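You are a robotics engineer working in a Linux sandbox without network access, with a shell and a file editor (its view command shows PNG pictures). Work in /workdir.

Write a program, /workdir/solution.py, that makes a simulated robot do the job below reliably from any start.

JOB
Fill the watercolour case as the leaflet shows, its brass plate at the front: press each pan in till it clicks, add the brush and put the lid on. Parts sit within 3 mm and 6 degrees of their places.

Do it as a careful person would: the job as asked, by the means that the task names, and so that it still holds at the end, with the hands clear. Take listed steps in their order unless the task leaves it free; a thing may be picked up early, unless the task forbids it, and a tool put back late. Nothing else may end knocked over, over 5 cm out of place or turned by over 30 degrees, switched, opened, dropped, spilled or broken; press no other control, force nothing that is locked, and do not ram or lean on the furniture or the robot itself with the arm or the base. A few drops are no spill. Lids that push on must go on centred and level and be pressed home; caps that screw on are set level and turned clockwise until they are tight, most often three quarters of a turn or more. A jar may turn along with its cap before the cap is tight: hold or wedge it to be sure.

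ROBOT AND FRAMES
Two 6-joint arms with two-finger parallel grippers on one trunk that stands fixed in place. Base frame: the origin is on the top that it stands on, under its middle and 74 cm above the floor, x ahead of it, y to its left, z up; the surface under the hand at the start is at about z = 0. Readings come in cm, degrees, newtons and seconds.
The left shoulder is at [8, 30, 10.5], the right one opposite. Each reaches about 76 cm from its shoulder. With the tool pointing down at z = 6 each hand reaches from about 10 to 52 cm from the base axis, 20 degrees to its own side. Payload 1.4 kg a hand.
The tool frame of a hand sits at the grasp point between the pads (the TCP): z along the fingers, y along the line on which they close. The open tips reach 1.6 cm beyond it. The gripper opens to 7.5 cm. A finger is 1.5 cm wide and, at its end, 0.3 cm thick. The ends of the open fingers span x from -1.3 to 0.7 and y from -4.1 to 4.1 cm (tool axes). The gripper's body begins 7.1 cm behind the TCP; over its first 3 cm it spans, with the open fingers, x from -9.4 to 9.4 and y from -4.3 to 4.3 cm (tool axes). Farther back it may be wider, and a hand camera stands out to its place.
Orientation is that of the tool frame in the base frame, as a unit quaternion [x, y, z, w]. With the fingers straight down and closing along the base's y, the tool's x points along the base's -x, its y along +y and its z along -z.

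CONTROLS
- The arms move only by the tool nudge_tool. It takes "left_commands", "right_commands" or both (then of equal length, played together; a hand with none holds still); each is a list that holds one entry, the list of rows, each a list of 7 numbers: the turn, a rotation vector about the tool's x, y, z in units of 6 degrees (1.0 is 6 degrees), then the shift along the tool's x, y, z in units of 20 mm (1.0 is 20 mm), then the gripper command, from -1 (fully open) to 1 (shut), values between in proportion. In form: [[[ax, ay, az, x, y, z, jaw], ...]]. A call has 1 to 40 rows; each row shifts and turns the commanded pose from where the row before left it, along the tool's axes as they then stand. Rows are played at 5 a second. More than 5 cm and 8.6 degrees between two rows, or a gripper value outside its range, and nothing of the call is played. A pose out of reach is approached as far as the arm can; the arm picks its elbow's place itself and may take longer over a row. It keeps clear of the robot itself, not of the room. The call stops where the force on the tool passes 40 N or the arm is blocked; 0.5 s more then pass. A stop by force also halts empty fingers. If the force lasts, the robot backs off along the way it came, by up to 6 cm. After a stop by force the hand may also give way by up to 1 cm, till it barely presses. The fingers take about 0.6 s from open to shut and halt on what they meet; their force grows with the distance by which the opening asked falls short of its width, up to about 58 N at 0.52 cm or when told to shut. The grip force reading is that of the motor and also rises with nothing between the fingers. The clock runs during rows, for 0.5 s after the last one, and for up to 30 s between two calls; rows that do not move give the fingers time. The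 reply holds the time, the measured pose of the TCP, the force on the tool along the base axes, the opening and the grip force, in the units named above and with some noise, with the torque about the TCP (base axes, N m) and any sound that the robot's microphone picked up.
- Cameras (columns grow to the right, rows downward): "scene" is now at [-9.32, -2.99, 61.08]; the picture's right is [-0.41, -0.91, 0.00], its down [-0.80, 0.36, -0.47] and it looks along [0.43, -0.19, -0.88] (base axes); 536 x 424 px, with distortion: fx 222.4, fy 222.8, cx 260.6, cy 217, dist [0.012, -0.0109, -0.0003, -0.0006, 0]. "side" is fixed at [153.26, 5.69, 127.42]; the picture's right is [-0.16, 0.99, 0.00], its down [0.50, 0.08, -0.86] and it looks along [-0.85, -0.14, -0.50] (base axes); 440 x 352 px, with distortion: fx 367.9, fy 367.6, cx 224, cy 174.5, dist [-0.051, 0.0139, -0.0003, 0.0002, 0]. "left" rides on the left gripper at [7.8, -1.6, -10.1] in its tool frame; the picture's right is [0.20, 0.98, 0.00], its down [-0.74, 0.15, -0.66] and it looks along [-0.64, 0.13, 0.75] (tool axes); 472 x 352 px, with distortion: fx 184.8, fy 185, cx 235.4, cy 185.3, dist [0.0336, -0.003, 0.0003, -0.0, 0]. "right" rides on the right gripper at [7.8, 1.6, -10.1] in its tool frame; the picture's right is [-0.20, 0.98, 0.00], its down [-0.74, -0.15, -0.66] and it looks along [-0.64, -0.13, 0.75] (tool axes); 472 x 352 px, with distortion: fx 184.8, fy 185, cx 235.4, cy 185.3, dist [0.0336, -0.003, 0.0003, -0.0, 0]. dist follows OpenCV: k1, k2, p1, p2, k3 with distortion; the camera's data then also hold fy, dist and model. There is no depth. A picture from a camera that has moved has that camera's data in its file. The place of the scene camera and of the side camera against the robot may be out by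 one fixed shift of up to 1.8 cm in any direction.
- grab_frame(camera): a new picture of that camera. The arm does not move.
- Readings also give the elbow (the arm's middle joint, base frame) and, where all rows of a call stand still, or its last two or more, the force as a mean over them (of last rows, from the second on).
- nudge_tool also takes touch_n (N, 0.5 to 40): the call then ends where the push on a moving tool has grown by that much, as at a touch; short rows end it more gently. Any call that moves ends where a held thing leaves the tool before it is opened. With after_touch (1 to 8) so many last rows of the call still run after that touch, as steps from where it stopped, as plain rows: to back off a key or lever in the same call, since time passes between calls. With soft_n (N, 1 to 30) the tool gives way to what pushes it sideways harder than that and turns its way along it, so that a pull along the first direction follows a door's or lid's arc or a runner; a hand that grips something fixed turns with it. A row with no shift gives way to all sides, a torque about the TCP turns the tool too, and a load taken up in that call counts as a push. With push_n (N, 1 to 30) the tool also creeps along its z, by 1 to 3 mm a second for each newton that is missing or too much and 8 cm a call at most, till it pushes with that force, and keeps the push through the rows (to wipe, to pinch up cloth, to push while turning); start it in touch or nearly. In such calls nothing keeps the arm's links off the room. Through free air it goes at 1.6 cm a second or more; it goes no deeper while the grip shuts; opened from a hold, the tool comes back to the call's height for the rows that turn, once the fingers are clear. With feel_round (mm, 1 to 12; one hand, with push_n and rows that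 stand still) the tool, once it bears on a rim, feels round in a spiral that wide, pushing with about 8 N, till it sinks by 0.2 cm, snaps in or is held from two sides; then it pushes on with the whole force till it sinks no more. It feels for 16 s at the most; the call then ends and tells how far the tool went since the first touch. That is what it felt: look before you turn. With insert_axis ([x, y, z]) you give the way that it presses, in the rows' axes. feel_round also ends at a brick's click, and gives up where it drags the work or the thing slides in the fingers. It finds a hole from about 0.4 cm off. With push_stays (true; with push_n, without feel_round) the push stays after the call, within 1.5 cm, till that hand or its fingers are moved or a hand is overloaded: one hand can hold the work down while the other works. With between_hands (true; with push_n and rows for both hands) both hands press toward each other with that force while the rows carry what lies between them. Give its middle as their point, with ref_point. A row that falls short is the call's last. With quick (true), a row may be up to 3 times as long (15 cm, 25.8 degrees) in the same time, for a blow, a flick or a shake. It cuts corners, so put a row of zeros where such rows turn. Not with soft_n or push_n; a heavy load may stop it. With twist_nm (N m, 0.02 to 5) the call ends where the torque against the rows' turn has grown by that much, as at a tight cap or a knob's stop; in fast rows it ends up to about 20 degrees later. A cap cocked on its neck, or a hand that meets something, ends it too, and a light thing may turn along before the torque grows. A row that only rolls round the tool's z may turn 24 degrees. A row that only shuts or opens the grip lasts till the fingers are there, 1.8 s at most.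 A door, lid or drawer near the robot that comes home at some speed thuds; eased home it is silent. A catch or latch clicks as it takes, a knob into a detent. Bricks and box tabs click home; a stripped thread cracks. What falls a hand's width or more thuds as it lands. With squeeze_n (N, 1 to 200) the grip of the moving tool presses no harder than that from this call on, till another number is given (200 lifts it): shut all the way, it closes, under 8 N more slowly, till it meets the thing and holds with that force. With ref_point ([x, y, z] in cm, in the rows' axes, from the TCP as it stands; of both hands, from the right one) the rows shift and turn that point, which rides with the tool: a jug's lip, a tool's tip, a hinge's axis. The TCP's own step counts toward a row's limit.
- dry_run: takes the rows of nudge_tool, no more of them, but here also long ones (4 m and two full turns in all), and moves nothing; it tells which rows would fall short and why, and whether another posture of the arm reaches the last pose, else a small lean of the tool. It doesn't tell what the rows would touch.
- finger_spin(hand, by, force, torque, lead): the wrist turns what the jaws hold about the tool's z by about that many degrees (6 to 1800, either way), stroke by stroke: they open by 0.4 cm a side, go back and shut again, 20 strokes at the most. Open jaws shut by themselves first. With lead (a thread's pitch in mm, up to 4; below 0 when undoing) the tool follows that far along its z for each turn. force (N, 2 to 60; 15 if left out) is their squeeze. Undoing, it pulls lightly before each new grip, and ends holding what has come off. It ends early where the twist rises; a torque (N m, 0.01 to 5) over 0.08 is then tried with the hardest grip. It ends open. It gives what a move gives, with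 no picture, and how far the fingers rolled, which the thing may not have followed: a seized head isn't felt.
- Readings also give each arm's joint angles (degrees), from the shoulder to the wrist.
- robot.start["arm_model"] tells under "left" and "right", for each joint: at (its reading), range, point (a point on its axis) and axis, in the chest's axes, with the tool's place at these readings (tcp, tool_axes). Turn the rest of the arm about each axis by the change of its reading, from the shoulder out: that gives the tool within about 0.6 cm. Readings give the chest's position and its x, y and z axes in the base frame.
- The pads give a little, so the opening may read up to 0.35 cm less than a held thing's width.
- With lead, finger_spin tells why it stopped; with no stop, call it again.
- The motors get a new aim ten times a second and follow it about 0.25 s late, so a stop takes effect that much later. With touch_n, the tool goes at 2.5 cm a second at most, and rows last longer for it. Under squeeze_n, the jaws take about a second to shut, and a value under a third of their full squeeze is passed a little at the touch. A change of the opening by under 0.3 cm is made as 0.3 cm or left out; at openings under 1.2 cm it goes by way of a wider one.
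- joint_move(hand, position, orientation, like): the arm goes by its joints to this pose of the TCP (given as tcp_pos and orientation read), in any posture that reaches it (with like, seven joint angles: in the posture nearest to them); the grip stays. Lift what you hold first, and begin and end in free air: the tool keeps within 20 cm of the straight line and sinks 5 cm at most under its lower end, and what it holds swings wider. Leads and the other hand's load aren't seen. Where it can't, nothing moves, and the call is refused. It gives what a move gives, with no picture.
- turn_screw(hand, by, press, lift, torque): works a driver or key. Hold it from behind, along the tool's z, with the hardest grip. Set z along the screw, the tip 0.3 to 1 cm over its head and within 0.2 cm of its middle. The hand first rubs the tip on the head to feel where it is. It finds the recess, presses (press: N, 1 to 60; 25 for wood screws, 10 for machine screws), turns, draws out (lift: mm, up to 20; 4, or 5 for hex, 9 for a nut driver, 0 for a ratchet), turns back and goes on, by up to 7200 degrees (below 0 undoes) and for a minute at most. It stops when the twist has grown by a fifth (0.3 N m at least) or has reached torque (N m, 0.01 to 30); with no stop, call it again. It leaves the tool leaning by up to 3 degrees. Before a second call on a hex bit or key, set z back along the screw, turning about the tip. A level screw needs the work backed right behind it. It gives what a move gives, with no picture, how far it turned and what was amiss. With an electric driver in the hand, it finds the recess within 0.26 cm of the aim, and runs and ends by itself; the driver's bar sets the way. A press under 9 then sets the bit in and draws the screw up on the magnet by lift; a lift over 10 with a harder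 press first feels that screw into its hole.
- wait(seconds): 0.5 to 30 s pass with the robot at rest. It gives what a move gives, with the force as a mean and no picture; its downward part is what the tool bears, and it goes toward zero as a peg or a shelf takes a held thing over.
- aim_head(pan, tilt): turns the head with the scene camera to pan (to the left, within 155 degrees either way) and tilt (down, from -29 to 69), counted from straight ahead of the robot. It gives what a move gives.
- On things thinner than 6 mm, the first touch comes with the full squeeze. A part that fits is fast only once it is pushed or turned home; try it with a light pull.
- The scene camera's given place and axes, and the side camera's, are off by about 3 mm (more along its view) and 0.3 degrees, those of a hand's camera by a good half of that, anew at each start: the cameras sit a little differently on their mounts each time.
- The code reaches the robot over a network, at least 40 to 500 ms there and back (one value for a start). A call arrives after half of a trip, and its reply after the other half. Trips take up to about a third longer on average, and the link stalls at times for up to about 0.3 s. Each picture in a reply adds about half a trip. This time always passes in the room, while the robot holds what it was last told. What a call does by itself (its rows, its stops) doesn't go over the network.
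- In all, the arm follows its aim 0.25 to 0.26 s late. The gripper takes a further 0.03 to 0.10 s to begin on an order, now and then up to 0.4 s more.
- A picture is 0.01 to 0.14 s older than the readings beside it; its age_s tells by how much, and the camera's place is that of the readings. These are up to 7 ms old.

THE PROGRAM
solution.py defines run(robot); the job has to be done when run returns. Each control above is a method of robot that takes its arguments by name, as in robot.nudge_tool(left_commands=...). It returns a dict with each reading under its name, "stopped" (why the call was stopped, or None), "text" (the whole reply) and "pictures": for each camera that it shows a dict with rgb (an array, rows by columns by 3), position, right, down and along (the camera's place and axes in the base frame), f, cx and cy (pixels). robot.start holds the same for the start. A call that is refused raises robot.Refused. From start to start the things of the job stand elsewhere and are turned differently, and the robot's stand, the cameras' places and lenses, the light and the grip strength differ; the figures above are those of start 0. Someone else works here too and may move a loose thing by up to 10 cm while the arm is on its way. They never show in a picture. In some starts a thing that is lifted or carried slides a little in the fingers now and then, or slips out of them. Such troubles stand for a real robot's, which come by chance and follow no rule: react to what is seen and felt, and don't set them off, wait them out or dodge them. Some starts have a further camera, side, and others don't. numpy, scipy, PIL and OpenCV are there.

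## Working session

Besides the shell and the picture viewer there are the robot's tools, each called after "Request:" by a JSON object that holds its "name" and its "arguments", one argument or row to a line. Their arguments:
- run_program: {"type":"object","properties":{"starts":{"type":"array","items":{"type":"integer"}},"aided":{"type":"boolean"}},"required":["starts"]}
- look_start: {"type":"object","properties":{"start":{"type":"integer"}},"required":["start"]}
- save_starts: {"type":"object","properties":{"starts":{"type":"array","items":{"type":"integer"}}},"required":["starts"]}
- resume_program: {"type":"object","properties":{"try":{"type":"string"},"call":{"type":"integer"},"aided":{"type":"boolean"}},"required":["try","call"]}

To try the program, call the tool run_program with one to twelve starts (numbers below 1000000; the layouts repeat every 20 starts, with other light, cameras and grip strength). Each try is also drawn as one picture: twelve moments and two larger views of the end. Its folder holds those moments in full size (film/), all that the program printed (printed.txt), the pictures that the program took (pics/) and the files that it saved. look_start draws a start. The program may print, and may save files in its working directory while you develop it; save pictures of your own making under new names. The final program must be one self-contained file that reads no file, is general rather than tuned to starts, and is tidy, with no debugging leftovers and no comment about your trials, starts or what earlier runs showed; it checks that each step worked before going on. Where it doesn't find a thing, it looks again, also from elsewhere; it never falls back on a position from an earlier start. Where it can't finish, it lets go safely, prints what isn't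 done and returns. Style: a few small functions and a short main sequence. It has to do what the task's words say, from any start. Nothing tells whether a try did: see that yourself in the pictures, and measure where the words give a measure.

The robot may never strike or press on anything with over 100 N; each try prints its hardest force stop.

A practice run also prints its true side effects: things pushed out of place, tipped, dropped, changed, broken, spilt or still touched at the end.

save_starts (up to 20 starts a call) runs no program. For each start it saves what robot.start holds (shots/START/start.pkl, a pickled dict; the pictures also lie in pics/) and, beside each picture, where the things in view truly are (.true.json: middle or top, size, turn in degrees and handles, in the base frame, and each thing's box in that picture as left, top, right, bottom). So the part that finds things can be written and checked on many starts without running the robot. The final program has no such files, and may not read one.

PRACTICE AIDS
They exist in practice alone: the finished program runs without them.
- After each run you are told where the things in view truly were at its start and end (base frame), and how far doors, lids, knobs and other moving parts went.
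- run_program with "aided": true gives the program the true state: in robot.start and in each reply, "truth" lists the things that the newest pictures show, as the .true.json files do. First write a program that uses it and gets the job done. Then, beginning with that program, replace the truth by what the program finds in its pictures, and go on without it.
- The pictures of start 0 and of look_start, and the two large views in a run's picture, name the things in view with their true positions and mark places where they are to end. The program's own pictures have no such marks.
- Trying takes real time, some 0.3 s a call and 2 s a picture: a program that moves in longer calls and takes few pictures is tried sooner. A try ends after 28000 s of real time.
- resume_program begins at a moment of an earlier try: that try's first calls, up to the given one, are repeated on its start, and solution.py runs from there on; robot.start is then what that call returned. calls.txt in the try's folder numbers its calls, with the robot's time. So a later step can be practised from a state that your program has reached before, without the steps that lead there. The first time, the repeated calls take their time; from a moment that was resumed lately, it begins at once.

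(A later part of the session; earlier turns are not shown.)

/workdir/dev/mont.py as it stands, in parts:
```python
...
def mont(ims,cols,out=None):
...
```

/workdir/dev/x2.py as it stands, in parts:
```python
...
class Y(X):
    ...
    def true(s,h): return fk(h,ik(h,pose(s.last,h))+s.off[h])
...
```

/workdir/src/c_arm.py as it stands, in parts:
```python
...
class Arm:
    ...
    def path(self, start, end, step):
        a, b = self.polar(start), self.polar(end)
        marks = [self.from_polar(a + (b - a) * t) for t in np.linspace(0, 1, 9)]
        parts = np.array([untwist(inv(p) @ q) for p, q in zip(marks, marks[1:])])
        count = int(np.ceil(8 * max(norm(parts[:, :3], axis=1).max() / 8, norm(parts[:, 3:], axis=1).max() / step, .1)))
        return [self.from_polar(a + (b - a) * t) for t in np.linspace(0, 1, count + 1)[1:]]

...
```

```bash
cd /workdir && cat src/b_vis.py src/c_arm.py dev/dv.py dev/mont.py
```

```text
# ---------------------------------------------------------------- fitting models to pictures

EDGES = np.array([(i, j) for i, j in itertools.combinations(range(8), 2) if i ^ j in (1, 2, 4)])
FACES = np.array([[0, 1, 2], [4, 5, 6], [0, 1, 4], [2, 3, 6], [0, 2, 4], [1, 3, 5]])  # the top comes last
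SHADES = np.array([.62, .62, .62, .62, .62, 1])
CONTRAST = np.float32([[2, -2, 0], [0, -1.5, 1.5], [1 / 3, 1 / 3, 1 / 3]]).T / 130


def camera_pose(data):
    axes = np.array([data["right"], data["down"], data["along"]]).T
    return pose(data["position"], Rotation.from_matrix(axes).as_matrix())


def sample(image, pixels):
    pixels = pixels.astype(np.float32)
    return cv2.remap(image, pixels[..., 0], pixels[..., 1], cv2.INTER_LINEAR)


class Picture:
    """An undistorted picture, its camera's pose, and the solids known to be in the way."""

    def __init__(self, data):
        self.lens = np.array([[data["f"], 0, data["cx"]], [0, data.get("fy", data["f"]), data["cy"]], [0, 0, 1.0]])
        distortion = np.array(data.get("dist", np.zeros(5)), float)
        self.rgb = cv2.undistort(np.float32(data["rgb"]), self.lens, distortion)
        inside = cv2.undistort(np.ones(self.rgb.shape[:2], np.uint8), self.lens, distortion)
        self.clear = cv2.erode(inside, np.ones((9, 9)), borderValue=0)
        self.place = camera_pose(data)
        self.in_the_way = []

    def project(self, points):
        seen = apply(inv(self.place), points) @ self.lens.T
        return seen[..., :2] / np.maximum(seen[..., 2:], .1)

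    def rays(self, pixels):
        return np.dstack([pixels, np.ones(pixels.shape[:2])]) @ (self.place[:3, :3] @ inv(self.lens)).T

    def hide(self, solids, margin):
        """Leaves the pixels that the solids cover out of all fits."""
        covered = np.zeros_like(self.clear)
        for corners, _ in solids:
            cv2.fillConvexPoly(covered, cv2.convexHull(np.int32(self.project(corners).round())), 1)
        self.clear[cv2.dilate(covered, np.ones((2 * margin + 1,) * 2)) > 0] = 0

    def render(self, solids, pixels):
        """Depth and colour that the solids would show at these pixels."""
        rays = self.rays(pixels).reshape(-1, 3).astype(np.float32)
        u, v = pixels.reshape(-1, 2).T.copy()
        depth, colours = np.full(len(rays), 1e3), np.full((len(rays), 3), TABLE, np.float32)
        for corners, colour in solids:
            outline = self.project(corners)
            low, high = outline.min(0), outline.max(0)
            near = np.flatnonzero((u > low[0]) & (u < high[0]) & (v > low[1]) & (v < high[1]))
            a, b, c = corners[FACES.T]
            normals = np.cross(b - a, c - a)
            normals *= np.sign(((a - corners.mean(0)) * normals).sum(1))[:, None]
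            slopes = normals @ rays[near].T + 1e-12
            meets = ((a - self.place[:3, 3]) * normals).sum(1)[:, None] / slopes
            entries = np.where(slopes < 0, meets, 0)
            entry = entries.max(0)
            hit = (entry < np.where(slopes > 0, meets, 1e3).min(0)) & (entry < depth[near])
            depth[near[hit]] = entry[hit]
            colours[near[hit]] = SHADES[entries[:, hit].argmax(0), None] * colour
        return depth.reshape(pixels.shape[:2]), colours.reshape(*pixels.shape[:2], 3)


def placed(where, solids):
    return [(apply(where, corners), colour) for corners, colour in solids]


def edge_points(solids, spacing):
    ends = np.concatenate([corners[EDGES] for corners, _ in solids])
    spans = ends[:, 1] - ends[:, 0]
    counts = (norm(spans, axis=1) / spacing).astype(int)
    which = np.repeat(np.arange(len(ends)), counts)
    share = (np.concatenate([np.arange(count) for count in counts]) + .5) / counts[which]
    return ends[which, 0] + share[:, None] * spans[which], spans[which]


def match_edges(picture, solids, around, reach, spacing):
    """For points on the visible edges: how well the picture matches at each half pixel across the edge."""
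    points, spans = edge_points(solids, spacing)
    pixels = picture.project(points)
    along = picture.project(points + .01 * spans) - pixels
    along /= norm(along, axis=1, keepdims=True) + 1e-9
    across = along[:, ::-1] * [1, -1]
    scene = solids + around + picture.in_the_way

    def strip(keep, steps):
        return pixels[keep, None] + np.asarray(steps)[:, None] * across[keep, None]

    keep = np.flatnonzero(sample(picture.clear, pixels[None])[0])
    if len(keep):
        depth, colours = picture.render(scene, strip(keep, [-.1, .1]))
        visible = depth.min(1) > apply(inv(picture.place), points[keep])[:, 2] - .1
        keep = keep[visible & (norm((colours[:, 0] - colours[:, 1]) @ CONTRAST, axis=1) > .25)]
    if len(keep) < 12:
        return None
    window = np.hanning(21)[1:-1]
    model = ndimage.gaussian_filter1d(picture.render(scene, strip(keep, np.arange(-4.75, 5, .5)))[1], 2, axis=1)
    model = np.diff(model @ CONTRAST, axis=1) * window[:, None]
    line = strip(keep, np.arange(-4.75 - reach, 5 + reach, .5))
    seen = sum(sample(picture.rgb, line + k * along[keep, None]) for k in (-1, 0, 1)) @ CONTRAST / 3
    seen = np.lib.stride_tricks.sliding_window_view(np.diff(seen, axis=1), len(window), axis=1)
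    size = norm(model, axis=(1, 2))[:, None]
    response = np.einsum("nsck,nkc->ns", seen, model) / size
    likeness = response / (np.sqrt(np.einsum("nsck,k->ns", seen ** 2, window)) + .15 * size)
    return points[keep], across[keep], response, likeness


def nearest_peaks(response, likeness, expected, width):
    """Where each edge point is seen, near where it is expected, and with what weight."""
    steps = (np.arange(1, response.shape[1] - 1) - (response.shape[1] - 1) / 2) / 2
    before, here, after = response[:, :-2], response[:, 1:-1], response[:, 2:]
    merit = (here > before) * (here >= after) * np.clip(likeness[:, 1:-1] - .2, 0, 1)
    best = np.arange(len(here)), (merit * np.exp(-((steps - expected[:, None]) / width) ** 2 / 4.5)).argmax(1)
    found = steps[best[1]] + np.clip((before - after)[best] / np.minimum((before - 2 * here + after)[best], -1e-9), -1, 1) / 4
    return found, merit[best] / (1 + ((found - expected) / width) ** 2) ** 2


def fit(picture, guess, solids, play, around=(), reaches=(8, 3), spacing=.25):
    """The pose at which the solids match the picture, and the share of their edges that then do.

    play says how far the guess may be out: three turns and three shifts, in the thing's own axes.
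    """
    change, prior, share = np.zeros(6), np.diag(1 / np.square(play)), 0
    for reach in reaches:
        start, current = change, guess @ twist(change)
        matched = match_edges(picture, placed(current, solids), list(around), reach, spacing)
        if matched is None:
            return current, 0
        points, across, response, likeness = matched
        own, pixels = apply(inv(current), points), picture.project(points)

        def moved(trial):
            return ((picture.project(apply(guess @ twist(trial), own)) - pixels) * across).sum(1)

        slopes = np.stack([moved(start + step) * 1e3 for step in np.eye(6) * 1e-3], 1)
        expected = np.zeros(len(points))
        if reach > 4:
            shifts = np.mgrid[-reach:reach + 1, -reach:reach + 1].reshape(2, -1).T @ across.T
            columns = np.clip(np.rint(2 * (shifts + reach)).astype(int), 0, 4 * reach)
            expected = shifts[np.maximum(likeness, 0)[np.arange(len(points)), columns].sum(1).argmax()]
        for width in (4, 3, 2, 1.5, 1) if reach > 4 else (1.5, 1, .8, .8):
            found, weight = nearest_peaks(response, likeness, expected, width)
            change = change + np.linalg.solve(slopes.T @ (slopes * weight[:, None]) + prior,
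                                              slopes.T @ (weight * (found - moved(change))) - prior @ change)
            expected = moved(change)
        share = np.mean(weight > .15)
        DEBUG[:] = pixels + expected[:, None] * across, weight, found - expected, own, across
    return guess @ twist(change), share


# ---------------------------------------------------------------- the arms

UPPER_ARM, FOREARM, WRIST, TOOL = 26.4, (-6.0, 24.5), 7.4, (4.4, 0, 16.63)
LOWEST = np.array([-140, -60, 25, -80, -80, -113])
HIGHEST = np.array([140, 110, 165, 82, 80, 113])
TIP = 1.6          # the fingertips lie this far beyond the TCP
FULL_GAP = 7.5


class Arm:
    """One arm. Poses given to it are true ones: it allows for the offsets of its joints."""

    def __init__(self, robot, hand):
        self.robot, self.hand, self.reply = robot, hand, robot.start
        self.side = 1 if hand == "left" else -1
        self.base = np.array([6.0, 30.0 * self.side, 10.5])
        self.offsets = np.zeros(6)
        self.sightings = []
        self.aim = self.reading()
        self.gap = FULL_GAP
        self.mount = inv(self.reading()) @ camera_pose(robot.start["pictures"][hand])

    def forward(self, q):
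        return (pose(self.base) @ turn("Z", q[0]) @ shift(2) @ turn("Y", q[1]) @ shift(z=UPPER_ARM)
                @ turn("Y", q[2]) @ shift(FOREARM[0], 0, FOREARM[1]) @ turn("Y", q[3]) @ shift(z=WRIST)
                @ turn("XZ", q[4:]) @ pose(TOOL))

    def polar(self, tool):
        """Bearing, radius and height of the wrist, then the tool's pitch, swing and roll."""
        x, y, z = apply(tool, -np.array(TOOL)) - self.base
        bearing = np.degrees(np.arctan2(y, x))
        pitch, swing, roll = Rotation.from_matrix((turn("Z", -bearing) @ tool)[:3, :3]).as_euler("YXZ", degrees=True)
        return np.array([bearing, np.hypot(x, y), z, pitch % 360, swing, roll])

    def from_polar(self, p):
        return pose(self.base) @ turn("Z", p[0]) @ shift(p[1], 0, p[2]) @ turn("YXZ", p[3:]) @ pose(TOOL)

    def joints(self, tool):
        bearing, r, z, pitch, swing, roll = self.polar(tool)
        r, z = r - 2 - WRIST * np.sin(np.radians(pitch)), z - WRIST * np.cos(np.radians(pitch))
        a, b = UPPER_ARM, np.hypot(*FOREARM)
        bend = np.arccos(np.clip((r * r + z * z - a * a - b * b) / (2 * a * b), -1, 1))
        shoulder = np.degrees(np.arctan2(r, z) - np.arctan2(b * np.sin(bend), a + b * np.cos(bend)))
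        elbow = np.degrees(bend - np.arctan2(*FOREARM))
        return np.array([bearing, shoulder, elbow, pitch - shoulder - elbow, swing, roll])

    def reading(self):
        return pose(self.reply[self.hand + "_tcp_pos"],
                    Rotation.from_quat(self.reply[self.hand + "_orientation"]).as_matrix())

    def tool(self):
        return self.forward(self.joints(self.reading()) + self.offsets)

    def as_read(self, tool):
        return self.forward(self.joints(tool) - self.offsets)

    def play(self, aims, **options):
        """Sends the commanded pose through the given ones, a row each."""
        rows = []
        for aim in aims:
            change = untwist(inv(self.aim) @ aim)
            rows.append([*(change[:3] / 6).tolist(), *(change[3:] / 2).tolist(), 1 - 2 * self.gap / FULL_GAP])
            self.aim = aim
        for first in range(0, len(rows), 40):
            self.reply = self.robot.nudge_tool(**{self.hand + "_commands": [rows[first:first + 40]]}, **options)
            if self.reply["stopped"]:
                self.aim = self.reading()
                break
        return self.reply["stopped"]

    def path(self, start, end, step):
        a, b = self.polar(start), self.polar(end)
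        marks = [self.from_polar(a + (b - a) * t) for t in np.linspace(0, 1, 9)]
        parts = np.array([untwist(inv(p) @ q) for p, q in zip(marks, marks[1:])])
        count = int(np.ceil(8 * max(norm(parts[:, :3], axis=1).max() / 8, norm(parts[:, 3:], axis=1).max() / step, .1)))
        return [self.from_polar(a + (b - a) * t) for t in np.linspace(0, 1, count + 1)[1:]]

    def move(self, *targets, step=3.5, **options):
        aims = [self.aim]
        for target in targets:
            aims += self.path(aims[-1], self.as_read(target), step)
        return self.play(aims[1:], **options)

    def set_gap(self, gap, **options):
        self.gap = gap
        self.play([self.aim], **options)

    def width(self):
        return self.reply[self.hand + "_finger_gap"]

import sys,pickle,json,time,os
for f in sorted(os.listdir('/workdir/src')):
    if f[0]<'x': exec(compile(open('/workdir/src/'+f).read(),f,'exec')) if f not in('b_vis.py',) else None
    if f=='b_mod.py': exec(compile(open('/workdir/src/b_vis.py').read(),'b_vis.py','exec'))
from mont import mont
np.set_printoptions(precision=2,suppress=True,linewidth=200)
def rd(r,h): return pose(r[h+'_tcp_pos'],Rotation.from_quat(r[h+'_orientation']).as_matrix())
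def draw(pic,z=2,crop=None,text='',flip=True,dots=None):
    im=cv2.resize(np.uint8(np.clip(pic.rgb[...,::-1],0,255)),None,fx=z,fy=z,interpolation=cv2.INTER_CUBIC)
    for D in (dots if dots is not None else [DEBUG]):
        if D:
            for p,w in zip(D[0],D[1]): cv2.circle(im,tuple(np.rint((p+.5)*z-.5).astype(int).tolist()),1,(0,255,0) if w>.15 else (0,0,255),-1)
    if crop is not None: im=cv2.getRectSubPix(im,(int(crop[2]*z),int(crop[3]*z)),(float(crop[0]*z),float(crop[1]*z)))
    if flip: im=im[::-1,::-1].copy()
    cv2.putText(im,text,(5,22),0,.7,(0,255,255),2);return im
def start(s): return pickle.load(open(f'/workdir/shots/{s}/start.pkl','rb'))
def truth(s):
    t={}
    for c in ('scene','left','right','side'):
        p=f'/workdir/shots/{s}/pics/000_{c}.true.json'
        if os.path.exists(p):
            for x in json.load(open(p))['things']: t[x['name']]=x
    return t
def refine(items,make,g,keys,iters=4,play=(3,3,3,2,2,2),spacing=.25,sg=.3):
    """items: [pic,pose,around]; returns refined geometry. The prior on poses stays at the first guess."""
    g=dict(g);first=[i[1] for i in items]
    for it in range(iters):
        H=np.eye(len(keys))/sg**2;b=np.zeros(len(keys));qs=[]
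        for item,T0 in zip(items,first):
            pic,T,ar=item[:3];S=make(g,item);T,q=fit(pic,T0,S,play,ar,(8,3,3),spacing);item[1]=T;qs.append(q)
            if q<.3: continue
            px,w,r,own,n=DEBUG;P=edge_points(S,spacing)[0]
            from scipy.spatial import cKDTree
            idx=cKDTree(P).query(own)[1];u=pic.project(apply(T,own))
            pr=lambda T,P:((pic.project(apply(T,P))-u)*n).sum(1)
            Jp=np.stack([pr(T@twist(e),own)*1e3 for e in np.eye(6)*1e-3],1);Jg=[]
            for k in keys:
                P2=edge_points(make({**g,k:g[k]+1e-6},item),spacing)[0]
                if len(P2)!=len(P): P2=2*P-edge_points(make({**g,k:g[k]-1e-6},item),spacing)[0]
                Jg.append(pr(T,own+(P2-P)[idx]*1e3)*1e3)
            Jg=np.array(Jg).T;W=w[:,None];Pr=np.diag(1/np.square(play))
            A=inv(Jp.T@(W*Jp)+Pr);C=Jg.T@(W*Jp)
            H+=Jg.T@(W*Jg)-C@A@C.T;b+=Jg.T@(w*r)-C@A@(Jp.T@(w*r)-Pr@untwist(inv(T0)@T))
        for k,v in zip(keys,np.linalg.solve(H,b)): g[k]+=v
        print(it,round(np.mean(qs),3),{k:round(float(g[k]),3) for k in keys})
    return g
import cv2,numpy as np
def mont(ims,cols,out=None):
    h=max(i.shape[0] for i in ims);w=max(i.shape[1] for i in ims)
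    rows=(len(ims)+cols-1)//cols
    M=np.zeros((rows*h,cols*w,3),np.uint8)
    for k,i in enumerate(ims):
        M[k//cols*h:k//cols*h+i.shape[0],k%cols*w:k%cols*w+i.shape[1]]=i
    if out: cv2.imwrite(out,M)
    return M
```

View /workdir/start0/pics/000_scene.png

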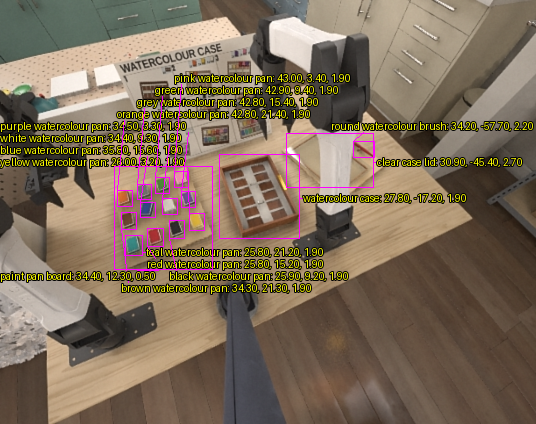

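```bash
cd /workdir && cat solution.py | head -150; ls runs runs/005_start10 runs/006* | head -80; ls view; cat dev/mk.sh; python3 -c "
import json;print(json.dumps(json.load(open('shots/0/pics/000_scene.true.json')))[:3500])"
```

```text
"""Fills the watercolour case as its leaflet shows: twelve pans, then the brush, then the lid.

Things are modelled as coloured boxes. The head camera finds them roughly; the hand cameras fit
the models to their edges, which also tells how far the arm's readings are out. Lengths are in cm,
angles in degrees, and a pose is a 4 x 4 matrix.
"""
import itertools

import cv2
import numpy as np
from numpy.linalg import inv, norm
from scipy import ndimage
from scipy.optimize import least_squares
from scipy.spatial.transform import Rotation


class Trouble(Exception):
    """A step did not work."""


# ---------------------------------------------------------------- poses

def pose(position=(0, 0, 0), rotation=np.eye(3)):
    matrix = np.eye(4)
    matrix[:3, :3], matrix[:3, 3] = rotation, position
    return matrix


def shift(x=0, y=0, z=0):
    return pose((x, y, z))


def turn(axes, angles):
    return pose(rotation=Rotation.from_euler(axes, angles, degrees=True).as_matrix())


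def flat(x, y, z, yaw):
    return shift(x, y, z) @ turn("Z", yaw)


def twist(change):
    return pose(change[3:], Rotation.from_rotvec(change[:3], degrees=True).as_matrix())


def untwist(matrix):
    return np.r_[Rotation.from_matrix(matrix[:3, :3]).as_rotvec(degrees=True), matrix[:3, 3]]


def apply(matrix, points):
    return np.asarray(points, float) @ matrix[:3, :3].T + matrix[:3, 3]


def yaw_of(matrix):
    return np.degrees(np.arctan2(matrix[1, 0], matrix[0, 0]))


def tilt_of(matrix):
    return np.degrees(np.arccos(np.clip(matrix[2, 2], -1, 1)))


def apart(a, b):
    return norm(a[:2, 3] - b[:2, 3])


# ---------------------------------------------------------------- the arms

UPPER_ARM, FOREARM, WRIST, TOOL = 26.4, (-6.0, 24.5), 7.4, (4.4, 0, 16.63)
LOWEST = np.array([-140, -60, 25, -80, -80, -113])
HIGHEST = np.array([140, 110, 165, 82, 80, 113])
TIP = 1.6          # the fingertips lie this far beyond the TCP
FULL_GAP = 7.5


class Arm:
    """One arm. Poses given to it are true ones: it allows for the offsets of its joints."""

    def __init__(self, robot, hand):
        self.robot, self.hand, self.reply = robot, hand, robot.start
        self.side = 1 if hand == "left" else -1
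        self.base = np.array([6.0, 30.0 * self.side, 10.5])
        self.offsets = np.zeros(6)
        self.sightings = []
        self.aim = self.reading()
        self.gap = FULL_GAP
        self.mount = inv(self.reading()) @ camera_pose(robot.start["pictures"][hand])

    def forward(self, q):
        return (pose(self.base) @ turn("Z", q[0]) @ shift(2) @ turn("Y", q[1]) @ shift(z=UPPER_ARM)
                @ turn("Y", q[2]) @ shift(FOREARM[0], 0, FOREARM[1]) @ turn("Y", q[3]) @ shift(z=WRIST)
                @ turn("XZ", q[4:]) @ pose(TOOL))

    def polar(self, tool):
        """Bearing, radius and height of the wrist, then the tool's pitch, swing and roll."""
        x, y, z = apply(tool, -np.array(TOOL)) - self.base
        bearing = np.degrees(np.arctan2(y, x))
        pitch, swing, roll = Rotation.from_matrix((turn("Z", -bearing) @ tool)[:3, :3]).as_euler("YXZ", degrees=True)
        return np.array([bearing, np.hypot(x, y), z, pitch % 360, swing, roll])

    def from_polar(self, p):
        return pose(self.base) @ turn("Z", p[0]) @ shift(p[1], 0, p[2]) @ turn("YXZ", p[3:]) @ pose(TOOL)

    def joints(self, tool):
        bearing, r, z, pitch, swing, roll = self.polar(tool)
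        r, z = r - 2 - WRIST * np.sin(np.radians(pitch)), z - WRIST * np.cos(np.radians(pitch))
        a, b = UPPER_ARM, np.hypot(*FOREARM)
        bend = np.arccos(np.clip((r * r + z * z - a * a - b * b) / (2 * a * b), -1, 1))
        shoulder = np.degrees(np.arctan2(r, z) - np.arctan2(b * np.sin(bend), a + b * np.cos(bend)))
        elbow = np.degrees(bend - np.arctan2(*FOREARM))
        return np.array([bearing, shoulder, elbow, pitch - shoulder - elbow, swing, roll])

    def reading(self):
        return pose(self.reply[self.hand + "_tcp_pos"],
                    Rotation.from_quat(self.reply[self.hand + "_orientation"]).as_matrix())

    def tool(self):
        return self.forward(self.joints(self.reading()) + self.offsets)

    def as_read(self, tool):
        return self.forward(self.joints(tool) - self.offsets)

    def play(self, aims, **options):
        """Sends the commanded pose through the given ones, a row each."""
        rows = []
        for aim in aims:
            change = untwist(inv(self.aim) @ aim)
            rows.append([*(change[:3] / 6).tolist(), *(change[3:] / 2).tolist(), 1 - 2 * self.gap / FULL_GAP])
            self.aim = aim
        for first in range(0, len(rows), 40):
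            self.reply = self.robot.nudge_tool(**{self.hand + "_commands": [rows[first:first + 40]]}, **options)
            if self.reply["stopped"]:
                self.aim = self.reading()
                break
        return self.reply["stopped"]

    def path(self, start, end, step):
        a, b = self.polar(start), self.polar(end)
        marks = [self.from_polar(a + (b - a) * t) for t in np.linspace(0, 1, 9)]
        parts = np.array([untwist(inv(p) @ q) for p, q in zip(marks, marks[1:])])
        count = int(np.ceil(8 * max(norm(parts[:, :3], axis=1).max() / 8, norm(parts[:, 3:], axis=1).max() / step, .1)))
        return [self.from_polar(a + (b - a) * t) for t in np.linspace(0, 1, count + 1)[1:]]

    def move(self, *targets, step=3.5, **options):
        aims = [self.aim]
        for target in targets:
            aims += self.path(aims[-1], self.as_read(target), step)
        return self.play(aims[1:], **options)

    def set_gap(self, gap, **options):
        self.gap = gap
        self.play([self.aim], **options)
runs:
002_start2
003_start2
004_start0
004_start4
005_start10
006_start4

runs/005_start10:
calls.txt
film
film.png
log.pkl
out.txt
pics
printed.txt
solution.py

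runs/006_start4:
calls.txt
film
film.png
out.txt
pics
printed.txt
solution.py
a.png
b.png
sc0.png
sc12.png
sc16.png
sc4.png
sc8.png
(cat dev/xl.py; tail -n +2 dev/vis0.py; cat dev/x2.py dev/$1.py) > solution.py
{"time_s": 0.0, "things": [{"name": "watercolour case", "centre": [27.8, -17.2, 1.9], "size": [25.0, 17.8, 3.8], "yaw": -4.0, "tilt": 0, "foot_top_z": [0.0, 3.8], "box": [219, 154, 299, 238]}, {"name": "round watercolour brush", "centre": [34.2, -57.7, 2.2], "size": [1.1, 1.1, 19.0], "yaw": -75.0, "tilt": 90, "foot_top_z": [1.6, 2.9], "box": [353, 141, 374, 157]}, {"name": "clear case lid", "centre": [30.9, -45.4, 2.7], "size": [25.0, 17.6, 3.6], "yaw": 15.0, "tilt": 0, "foot_top_z": [0.9, 4.5], "box": [286, 133, 373, 187]}, {"name": "teal watercolour pan", "centre": [25.8, 21.2, 1.9], "size": [3.0, 4.4, 1.9], "yaw": -89.0, "tilt": 0, "foot_top_z": [0.9, 2.8], "box": [125, 235, 142, 255]}, {"name": "red watercolour pan", "centre": [25.8, 15.2, 1.9], "size": [3.0, 4.4, 1.9], "yaw": -89.0, "tilt": 0, "foot_top_z": [0.9, 2.8], "box": [147, 228, 163, 246]}, {"name": "black watercolour pan", "centre": [25.9, 9.2, 1.9], "size": [3.0, 4.4, 1.9], "yaw": -89.0, "tilt": 0, "foot_top_z": [0.9, 2.8], "box": [169, 220, 184, 238]}, {"name": "yellow watercolour pan", "centre": [26.0, 3.2, 1.9], "size": [3.0, 4.4, 1.9], "yaw": -89.0, "tilt": 0, "foot_top_z": [0.9, 2.8], "box": [189, 213, 204, 230]}, {"name": "brown watercolour pan", "centre": [34.3, 21.3, 1.9], "size": [3.0, 4.4, 1.9], "yaw": -89.0, "tilt": 0, "foot_top_z": [0.9, 2.8], "box": [121, 212, 136, 229]}, {"name": "blue watercolour pan", "centre": [35.8, 15.6, 1.9], "size": [3.0, 4.4, 1.9], "yaw": -112.0, "tilt": 0, "foot_top_z": [0.9, 2.8], "box": [140, 202, 155, 217]}, {"name": "white watercolour pan", "centre": [34.4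, 9.3, 1.9], "size": [3.0, 4.4, 1.9], "yaw": -89.0, "tilt": 0, "foot_top_z": [0.9, 2.8], "box": [162, 198, 177, 214]}, {"name": "purple watercolour pan", "centre": [34.5, 3.3, 1.9], "size": [3.0, 4.4, 1.9], "yaw": -89.0, "tilt": 0, "foot_top_z": [0.9, 2.8], "box": [181, 191, 195, 207]}, {"name": "orange watercolour pan", "centre": [42.8, 21.4, 1.9], "size": [3.0, 4.4, 1.9], "yaw": -89.0, "tilt": 0, "foot_top_z": [0.9, 2.8], "box": [117, 190, 132, 206]}, {"name": "grey watercolour pan", "centre": [42.8, 15.4, 1.9], "size": [3.0, 4.4, 1.9], "yaw": -89.0, "tilt": 0, "foot_top_z": [0.9, 2.8], "box": [137, 184, 151, 199]}, {"name": "green watercolour pan", "centre": [42.9, 9.4, 1.9], "size": [3.0, 4.4, 1.9], "yaw": -89.0, "tilt": 0, "foot_top_z": [0.9, 2.8], "box": [155, 177, 169, 193]}, {"name": "pink watercolour pan", "centre": [43.0, 3.4, 1.9], "size": [3.0, 4.4, 1.9], "yaw": -89.0, "tilt": 0, "foot_top_z": [0.9, 2.8], "box": [174, 171, 188, 187]}, {"name": "paint pan board", "centre": [34.4, 12.3, 0.5], "size": [24.0, 28.0, 0.9], "yaw": -89.0, "tilt": 0, "foot_top_z": [0.0, 0.9], "box": [114, 166, 212, 269]}]}
```

```bash
cd /workdir && cat dev/e3.py | head -80; cat runs/005_start10/out.txt | head -60; ls runs/003_start2/pics; cat dev/show.py
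```

```text
def run(robot):
    import sys
    sys.stdout=open('out.txt','w')
    x=Y(robot);tr={t['name']:t for t in robot.start['truth']};h='right'
    Tc=tpose(tr['watercolour case'],0);calib(x,Tc)
    t=tr['yellow watercolour pan'];p=np.array(t['centre']);yaw=(t['yaw']%180)
    x.jgo(h,down(p+[0,0,6],yaw));x.jaw[h]=-.6;x.fine(h,down(p+[0,0,5],yaw),2);x.look(h,'hover')
    G=down([p[0],p[1],.9+.9+1.6],yaw)
    x.go(h,x.rd(h,G),step=1);x.fine(h,G);x.look(h,'at')
    x.go(h,x.cmd[h],jaw=1,hold=1,squeeze_n=25);x.look(h,'grip')
    x.go(h,x.rd(h,down(p+[0,0,6],yaw)));x.look(h,'lift')
    x.jgo(h,down([24,-4,12],90,-35));x.look(h,'high')
    x.jgo('left',down([24,12,8],-90,-40));x.look('left','other')
    x.jgo(h,down([24,0,12],90,-60));x.look(h,'high');x.look('left','other')
    x.jgo(h,down([24,0,12],10,0));x.look(h,'high');x.look('left','other')
    x.jgo('left',down([30,25,11],0,0))
    S=apply(Tc,[-1.5*3.8,3.8,0]);yaw=tr['watercolour case']['yaw']%180
    x.jgo(h,down(S+[0,0,9],yaw))
    B=down(S+[0,0,1.6+.5+2.5],yaw);x.go(h,x.rd(h,B),step=1);x.fine(h,B);pic=x.look(h,'pre')
    T,q,_=fit(pic,inv(pic.T)@Tc,case_boxes(),lambda T:[(T,TB)],reach=(8,3));Tc2=pic.T@T;print(q,inv(Tc)@Tc2)
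    B=Tc2@inv(Tc)@B;x.fine(h,B);x.look(h,'pre2')
    for i in range(7):
        C=x.cmd[h].copy();C[2,3]-=.3
        r=x.go(h,C,hold=2);print(x.true(h)[:3,3]-S,r['text'].split('\n')[-2:],set(r)-set(robot.start));x.look(h,'push');print([t for t in LOG[-1][2]['truth'] if 'yellow' in t['name'] or 'watercolour case'==t['name']])
    r=x.go(h,x.cmd[h],hold=10,push_n=20);print(r['text']);x.look(h,'pushed');print([t for t in LOG[-1][2]['truth'] if 'yellow' in t['name'] or 'watercolour case'==t['name']])
    x.cmd[h]=pose(r,h)
    x.go(h,x.cmd[h],jaw=-.45,hold=2);x.look(h,'open')
    x.go(h,x.cmd[h]@T_(np.eye(3),[0,0,-5]));x.look(h,'up')
    dump()
jgo t 1.5 right pos [ 33.84 -16.79   8.95] err [ 0.04 -0.19 -0.05] rot [-0.23  0.8  -0.23] F [4.6, 2.3, 1.9] gap 7.49 0.0 q [22.1, 17.8, 0.0, 92.3, 70.6, 89.4, 21.8] None [] 
off 0.7944954128440367 [-0.14  0.39 -0.34  0.97  1.26  1.35]
jgo t 4.9 right pos [ 36.74 -16.52   9.07] err [-0.18 -0.41  0.1 ] rot [0.16 0.14 0.72] F [-2.7, -2.0, -1.0] gap 7.49 0.1 q [28.2, 20.2, 0.0, 88.3, 70.4, 88.9, -42.6] None [] 
off 0.7866666666666666 [-0.3   0.49 -0.56  1.2   1.26  1.28]
jgo t 10.0 right pos [ 31.79 -16.08   8.95] err [ 0.03  0.02 -0.11] rot [ 0.37  0.04 -0.71] F [3.2, 1.8, 1.8] gap 7.49 0.1 q [19.7, 7.5, 0.0, 104.8, 67.0, 88.8, 67.4] None [] 
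off 0.791095890410959 [-0.17  0.46 -0.49  1.15  1.35  1.32]
jgo t 18.0 right pos [26.14  6.19  8.26] err [ 0.05 -0.23  0.34] rot [ 0.12 -0.4   0.55] F [-3.9, -9.4, -2.7] gap 7.49 0.1 q [63.3, 41.5, 0.0, 57.4, 79.6, 88.6, -28.6] None [] 
fine t 19.2 right pos [26.04  6.34  6.74] err [ 0.08 -0.01  0.77] rot [ 0.24 -1.07  0.66] F [0.3, -0.3, 1.6] gap 6.0 0.1 q [63.6, 41.9, 0.0, 60.1, 76.9, 88.7, -29.1] None [] 
   miss [-0.05 -0.08 -0.18] [ 0.01 -0.18  0.72 -0.43 -0.01 -0.08]
fine t 20.3 right pos [25.95  6.25  6.62] err [ 0.   -0.23  0.18] rot [-0.29 -0.16  0.07] F [-1.6, -4.7, -1.9] gap 6.0 0.1 q [63.6, 42.7, 0.0, 59.3, 77.8, 88.7, -28.7] None [] 
   miss [-0.14 -0.17 -0.29] [ 0.02  0.54 -0.11  0.51 -0.03  0.32]
go t 22.3 right pos [26.16  6.38  3.49] err [ 0.07 -0.04  0.07] rot [0.02 0.17 0.07] F [1.8, 3.7, 0.4] gap 6.0 0.0 q [63.4, 42.6, 0.0, 66.4, 70.0, 88.7, -28.9] None [] 
fine t 23.4 right pos [25.93  6.29  3.29] err [ 0.11 -0.16 -0.21] rot [0.   0.84 0.22] F [1.8, 2.8, 1.0] gap 6.0 0.0 q [63.7, 42.6, 0.0, 66.9, 69.8, 88.7, -28.9] None [] 
   miss [-0.15 -0.13 -0.12] [0.14 0.11 0.19 0.21 0.11 0.12]
fine t 24.6 right pos [26.2   6.55  3.31] err [-0.25 -0.43 -0.79] rot [-0.5   1.5   0.15] F [2.5, 4.0, 0.0] gap 6.0 0.1 q [63.5, 42.5, 0.0, 66.9, 69.1, 88.6, -29.3] None [] 
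   miss [ 0.11  0.13 -0.11] [-0.08 -0.    0.19 -0.58 -0.1  -0.25]
fine t 25.7 right pos [25.99  6.38  3.48] err [-0.12 -0.32 -0.77] rot [-0.9   0.94 -0.19] F [0.1, -1.0, -0.9] gap 6.0 0.0 q [63.6, 42.5, 0.0, 66.6, 70.0, 88.7, -28.8] None [] 
   miss [-0.1  -0.04  0.06] [ 0.06  0.02 -0.15  0.35 -0.04  0.13]
go t 28.1 right pos [25.95  6.44  3.58] err [-0.16 -0.26 -0.67] rot [-0.9   0.94 -0.02] F [0.2, 0.1, -0.3] gap 4.33 26.3 q [63.6, 42.5, 0.0, 66.3, 70.2, 88.6, -28.6] None [] 
go t 29.6 right pos [25.94  6.22  7.11] err [-0.15 -0.2  -0.81] rot [-0.48  0.65  0.24] F [-0.3, -1.6, -2.7] gap 4.33 25.8 q [63.5, 42.5, 0.0, 58.5, 78.7, 88.6, -28.8] None [] 
jgo t 32.8 right pos [24.   -3.65 12.05] err [ 0.14 -0.1  -0.16] rot [-0.05  0.9   0.56] F [2.2, 2.5, 0.6] gap 4.33 25.8 q [48.3, -7.6, 0.0, 115.9, 43.9, 66.7, -37.5] None [] 
jgo t 37.9 left pos [24.1  12.16  8.01] err [0.1  0.16 0.01] rot [-0.15  0.49 -0.89] F [-0.3, -0.3, 0.3] gap 7.49 0.0 q [30.5, -18.9, 0.0, 134.1, 41.9, 56.9, -51.6] None [] 
jgo t 40.3 right pos [23.84  0.27 12.1 ] err [ 0.09  0.01 -0.25] rot [0.24 0.74 0.26] F [2.9, 2.5, 1.8] gap 4.33 25.8 q [45.0, -14.3, 0.0, 135.0, 8.3, 51.3, -28.3] None [] 
jgo t 45.8 right pos [23.76  0.15 12.15] err [-0.02 -0.26  0.06] rot [-0.21  0.06  0.14] F [-1.8, -4.0, -1.8] gap 4.33 26.2 q [53.9, 23.1, 0.0, 77.5, 78.1, 88.5, 42.5] None [] 
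jgo t 51.7 left pos [29.87 25.02 10.82] err [-0.13  0.02 -0.18] rot [ 0.23 -0.11  1.03] F [-2.8, 0.1, -1.5] gap 7.49 0.0 q [10.0, 3.2, 0.0, 105.1, 71.5, 89.8, 9.1] None [] 
jgo t 55.7 right pos [ 35.91 -10.48   9.37] err [-0.11  0.13  0.42] rot [ 0.45 -0.03  0.01] F [-1.1, -0.2, -0.3] gap 4.33 25.4 q [38.0, 23.7, 0.0, 82.7, 72.1, 88.9, -49.4] None [] 
go t 57.4 right pos [ 35.97 -10.54   5.3 ] err [-0.05  0.07  0.74] rot [ 0.61 -0.2   0.25] F [0.2, 1.4, 0.6] gap 4.33 25.4 q [37.8, 24.7, 0.0, 90.5, 63.0, 88.9, -49.5] None [] 
fine t 58.6 right pos [ 36.16 -10.68   4.6 ] err [0.11 0.02 0.79] rot [ 0.66 -0.29  0.01] F [-0.1, 0.1, 0.6] gap 4.33 25.3 q [37.4, 25.4, 0.0, 91.2, 62.1, 88.6, -50.2] None [] 
   miss [ 0.14 -0.07  0.04] [-0.22  0.02 -0.14  0.03 -0.06 -0.45]
fine t 59.7 right pos [ 35.93 -10.62   4.38] err [ 0.16 -0.11  0.62] rot [ 0.7  -0.31  0.04] F [1.7, -0.5, 1.8] gap 4.33 26.2 q [37.7, 25.5, 0.0, 91.6, 61.8, 88.7, -49.5] None [] 
   miss [-0.09 -0.01 -0.18] [ 0.03 -0.02  0.44 -0.41 -0.03  0.37]
fine t 60.9 right pos [ 35.88 -10.65   4.58] err [-0.11 -0.25  0.24] rot [0.24 0.17 0.64] F [-4.3, -3.7, -1.0] gap 4.33 25.7 q [37.7, 25.7, 0.0, 90.8, 62.8, 88.7, -49.9] None [] 
   miss [-0.14 -0.04  0.03] [ 0.1   0.24 -0.34  0.68  0.03  0.02]
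0.7166666666666667 [[ 1.   -0.    0.   -0.16]
 [ 0.    1.   -0.   -0.11]
 [-0.    0.    1.   -0.03]
 [ 0.    0.    0.    1.  ]]
fine t 62.5 right pos [ 35.97 -10.52   4.41] err [ 0.23 -0.08 -0.18] rot [-0.43  0.09 -0.09] F [3.9, 1.4, 0.2] gap 4.33 25.8 q [37.9, 25.5, 0.0, 91.5, 61.7, 88.8, -49.6] None [] 
   miss [ 0.09 -0.09 -0.14] [-0.17  0.17  0.08 -0.21  0.07  0.02]
fine t 63.6 right pos [ 35.73 -10.44   4.51] err [-0.09 -0.42 -0.74] rot [-0.79  1.08  0.02] F [0.1, 0.1, -2.5] gap 4.33 26.3 q [38.1, 25.5, 0.0, 91.3, 62.2, 88.7, -49.4] None [] 
   miss [-0.15 -0.01 -0.03] [ 0.12  0.13 -0.07  0.33 -0.    0.22]
fine t 64.8 right pos [ 35.94 -10.52   4.54] err [ 0.05 -0.   -0.2 ] rot [-0.29  0.57  0.48] F [2.3, 3.2, -0.9] gap 4.33 25.1 q [37.8, 25.3, 0.0, 91.5, 61.9, 88.7, -49.6] None [] 
   miss [ 0.06 -0.09 -0.01] [-0.2  -0.05  0.07 -0.08 -0.05 -0.01]
go t 66.6 right pos [ 35.9  -10.52   4.37] err [ 0.01 -0.   -0.07] rot [-0.29  0.57  0.48] F [2.6, 2.7, 1.7] gap 4.33 25.3 q [37.8, 25.2, 0.0, 91.9, 61.4, 88.7, -49.6] None [] 
[-0.11  0.09  4.41] ['chest axes: [[1.0, 0.0, 0.0], [0.0, 1.0, 0.0], [0.0, 0.0, 1.0]]', 'head pan, tilt: [-11.6, 60.7]'] {'left_mean force', 'right_mean force', "right joints allow a turn about the tool's z of"}
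[{'name': 'watercolour case', 'centre': [31.8, -16.6, 1.9], 'size': [25.0, 17.8, 3.8], 'yaw': -94.0, 'tilt': 0, 'foot_top_z': [0.0, 3.8]}, {'name': 'yellow watercolour pan', 'centre': [35.9, -10.8, 2.6], 'size': [3.0, 4.4, 1.9], 'yaw': -94.0, 'tilt': 0, 'foot_top_z': [1.7, 3.6]}]
go t 68.3 right pos [ 35.9  -10.53   4.36] err [ 0.01 -0.01  0.22] rot [-0.06  0.32  0.48] F [4.4, 3.4, 2.9] gap 4.33 26.0 q [37.8, 25.0, 0.0, 92.2, 61.1, 88.7, -49.6] None [] 
[-0.12  0.08  4.4 ] ['chest axes: [[1.0, 0.0, 0.0], [0.0, 1.0, 0.0], [0.0, 0.0, 1.0]]', 'head pan, tilt: [-11.6, 60.7]'] {'left_mean force', 'right_mean force', "right joints allow a turn about the tool's z of"}
[{'name': 'watercolour case', 'centre': [31.8, -16.6, 1.9], 'size': [25.0, 17.8, 3.8], 'yaw': -94.0, 'tilt': 0, 'foot_top_z': [0.0, 3.8]}, {'name': 'yellow watercolour pan', 'centre': [35.9, -10.8, 2.7], 'size': [3.0, 4.4, 1.9], 'yaw': -94.0, 'tilt': 1, 'foot_top_z': [1.7, 3.6]}]
go t 70.1 right pos [ 35.91 -10.53   4.34] err [ 0.02 -0.01  0.5 ] rot [-0.05  0.32  0.56] F [3.3, 3.4, 4.5] gap 4.33 25.3 q [37.8, 25.0, 0.0, 92.3, 61.0, 88.7, -49.6] None [] 
[-0.11  0.08  4.38] ['chest axes: [[1.0, 0.0, 0.0], [0.0, 1.0, 0.0], [0.0, 0.0, 1.0]]', 'head pan, tilt: [-11.6, 60.7]'] {'left_mean force', 'right_mean force', "right joints allow a turn about the tool's z of"}
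[{'name': 'watercolour case', 'centre': [31.8, -16.6, 1.9], 'size': [25.0, 17.8, 3.8], 'yaw': -94.0, 'tilt': 0, 'foot_top_z': [0.0, 3.8]}, {'name': 'yellow watercolour pan', 'centre': [35.9, -10.8, 2.7], 'size': [3.0, 4.4, 1.9], 'yaw': -94.0, 'tilt': 1, 'foot_top_z': [1.7, 3.6]}]
go t 71.8 right pos [ 35.9  -10.52   4.33] err [ 0.01 -0.    0.79] rot [-0.06  0.32  0.48] F [4.1, 2.5, 4.3] gap 4.33 25.6 q [37.8, 25.0, 0.0, 92.3, 61.0, 88.7, -49.6] None [] 
[-0.12  0.09  4.37] ['chest axes: [[1.0, 0.0, 0.0001], [0.0, 1.0, 0.0], [-0.0001, 0.0, 1.0]]', 'head pan, tilt: [-11.6, 60.7]'] {'left_mean force', 'right_mean force', "right joints allow a turn about the tool's z of"}
[{'name': 'watercolour case', 'centre': [31.8, -16.6, 1.9], 'size': [25.0, 17.8, 3.8], 'yaw': -94.0, 'tilt': 0, 'foot_top_z': [0.0, 3.8]}, {'name': 'yellow watercolour pan', 'centre': [35.9, -10.8, 2.7], 'size': [3.0, 4.4, 1.9], 'yaw': -94.0, 'tilt': 1, 'foot_top_z': [1.7, 3.6]}]
go t 73.6 right pos [ 35.88 -10.52   4.32] err [-0.01 -0.    1.08] rot [0.18 0.24 0.39] F [2.6, 3.0, 7.6] gap 4.33 25.5 q [37.9, 24.8, 0.0, 92.6, 60.7, 88.7, -49.6] None [] 
[-0.13  0.09  4.36] ['chest axes: [[1.0, 0.0, 0.0001], [0.0, 1.0, 0.0], [-0.0001, 0.0, 1.0]]', 'head pan, tilt: [-11.6, 60.7]'] {'left_mean force', 'right_mean force', "right joints allow a turn about the tool's z of"}
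[{'name': 'watercolour case', 'centre': [31.8, -16.6, 1.9], 'size': [25.0, 17.8, 3.8], 'yaw': -94.0, 'tilt': 0, 'foot_top_z': [0.0, 3.8]}, {'name': 'yellow watercolour pan', 'centre': [35.9, -10.8, 2.7], 'size': [3.0, 4.4, 1.9], 'yaw': -94.0, 'tilt': 1, 'foot_top_z': [1.7, 3.6]}]
go t 75.3 right pos [ 35.89 -10.56   4.31] err [ 0.   -0.04  1.37] rot [0.34 0.07 0.39] F [1.3, 2.5, 8.3] gap 4.33 25.2 q [37.8, 24.5, 0.0, 93.1, 60.2, 88.7, -49.7] None [] 
[-0.13  0.05  4.35] ['chest axes: [[1.0, 0.0, 0.0001], [0.0, 1.0, 0.0], [-0.0001, 0.0, 1.0]]', 'head pan, tilt: [-11.6, 60.7]'] {'left_mean force', 'right_mean force', "right joints allow a turn about the tool's z of"}
000_left.json
000_left.png
000_right.json
000_right.png
000_scene.json
000_scene.png
000_side.json
000_side.png
006_right.json
006_right.png
008_right.json
008_right.png
010_right.json
010_right.png
013_right.json
013_right.png
015_right.json
015_right.png
017_right.json
017_right.png
019_right.json
019_right.png
022_right.json
022_right.png
025_right.json
025_right.png
027_right.json
027_right.png
029_right.json
029_right.png
031_scene.json
031_scene.png
import sys,pickle,cv2,numpy as np
from mont import mont
L=pickle.load(open(f'runs/{sys.argv[1]}/log.pkl','rb'));z=float(sys.argv[2]);cols=int(sys.argv[3]);x,y,w,h=eval(sys.argv[4]);ims=[]
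for k in eval(sys.argv[5]):
    tag,c,g,_=L[k];im=g['pictures'][c]['rgb'][...,::-1]
    if c in('left','right'): im=im[::-1,::-1]
    im=cv2.resize(np.ascontiguousarray(im[y:y+h,x:x+w]),None,fx=z,fy=z,interpolation=cv2.INTER_CUBIC)
    cv2.putText(im,f'{k} {tag[0]}',(5,20),0,.7,(0,255,255),2);ims.append(im)
mont(ims,cols,'view/a.png')
```

```bash
cd /workdir && python3 - <<'E'
import sys;sys.path.insert(0,'dev')
from mont import mont
import cv2,glob
fs=sorted(glob.glob('runs/003_start2/pics/*.png'))
print(len(fs))
ims=[]
for f in fs:
    im=cv2.imread(f)
    if 'right' in f or 'left' in f: im=im[::-1,::-1].copy()
    im=cv2.resize(im,(354,264));cv2.putText(im,f.split('/')[-1],(5,20),0,.6,(0,255,255),2);ims.append(im)
mont(ims[:24],5,'view/a.png')
E
```

```text
16
```

View /workdir/view/a.png

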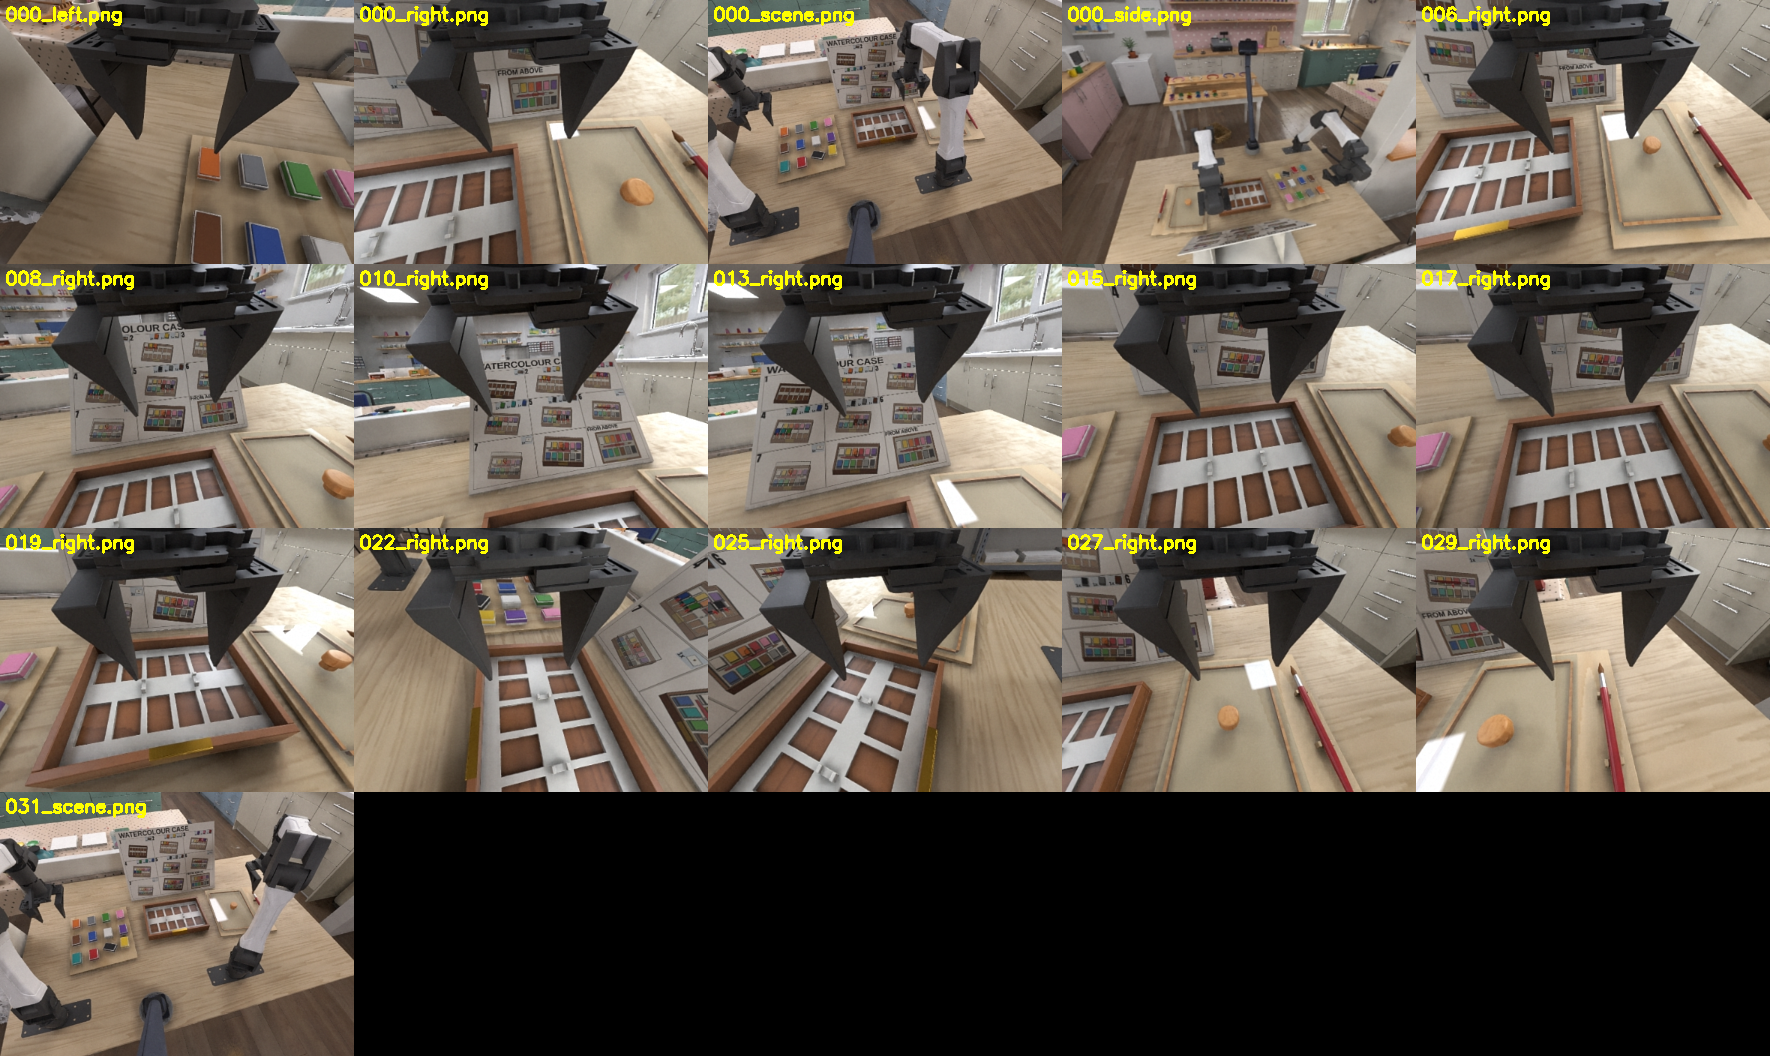

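```bash
cd /workdir && python3 dev/show.py 005_start10 1 4 "(0,0,472,352)" "range(3,15)" && cp view/a.png view/b.png; python3 - <<'E'
import pickle
L=pickle.load(open('/workdir/runs/005_start10/log.pkl','rb'))
print([(i,l[0][0]) for i,l in enumerate(L)])
print(L[-1][0][1]['text'])
E
```

```text
[(0, 'cal'), (1, 'cal'), (2, 'cal'), (3, 'hover'), (4, 'at'), (5, 'grip'), (6, 'lift'), (7, 'high'), (8, 'other'), (9, 'high'), (10, 'other'), (11, 'high'), (12, 'other'), (13, 'pre'), (14, 'pre2'), (15, 'push'), (16, 'push'), (17, 'push'), (18, 'push'), (19, 'push'), (20, 'push'), (21, 'push'), (22, 'pushed'), (23, 'open'), (24, 'up')]
time_s: 83.9
left_tcp_pos: [30.05, 25.04, 10.9]
left_orientation: [0.007, 1.0, -0.003, 0.004]
left_contact_force: [-1.9, 0.1, -0.5]
left_moment: [-0.03, -0.07, -0.04]
left_finger_gap: 7.49
left_finger_force: 0.1
left_joint angles: [9.9, 3.3, 0.0, 104.7, 71.5, 89.8, 9.1]
left_elbow: [9.49, 29.41, 36.9]
right_tcp_pos: [35.56, -10.93, 5.05]
right_orientation: [-0.694, 0.72, 0.006, 0.012]
right_contact_force: [-1.7, -1.6, -2.1]
right_moment: [-0.03, -0.09, -0.02]
right_finger_gap: 5.43
right_finger_force: 0.0
right_joint angles: [37.9, 23.8, 0.0, 92.4, 62.4, 89.2, -49.9]
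right_elbow: [16.0, -22.2, 34.7]
right joints allow a turn about the tool's z of: [180.0, -60.0]
chest position: [0.01, 0.01, 10.52]
chest axes: [[1.0, 0.0, 0.0], [0.0, 1.0, 0.0], [0.0, 0.0, 1.0]]
head pan, tilt: [-11.6, 60.7]
```

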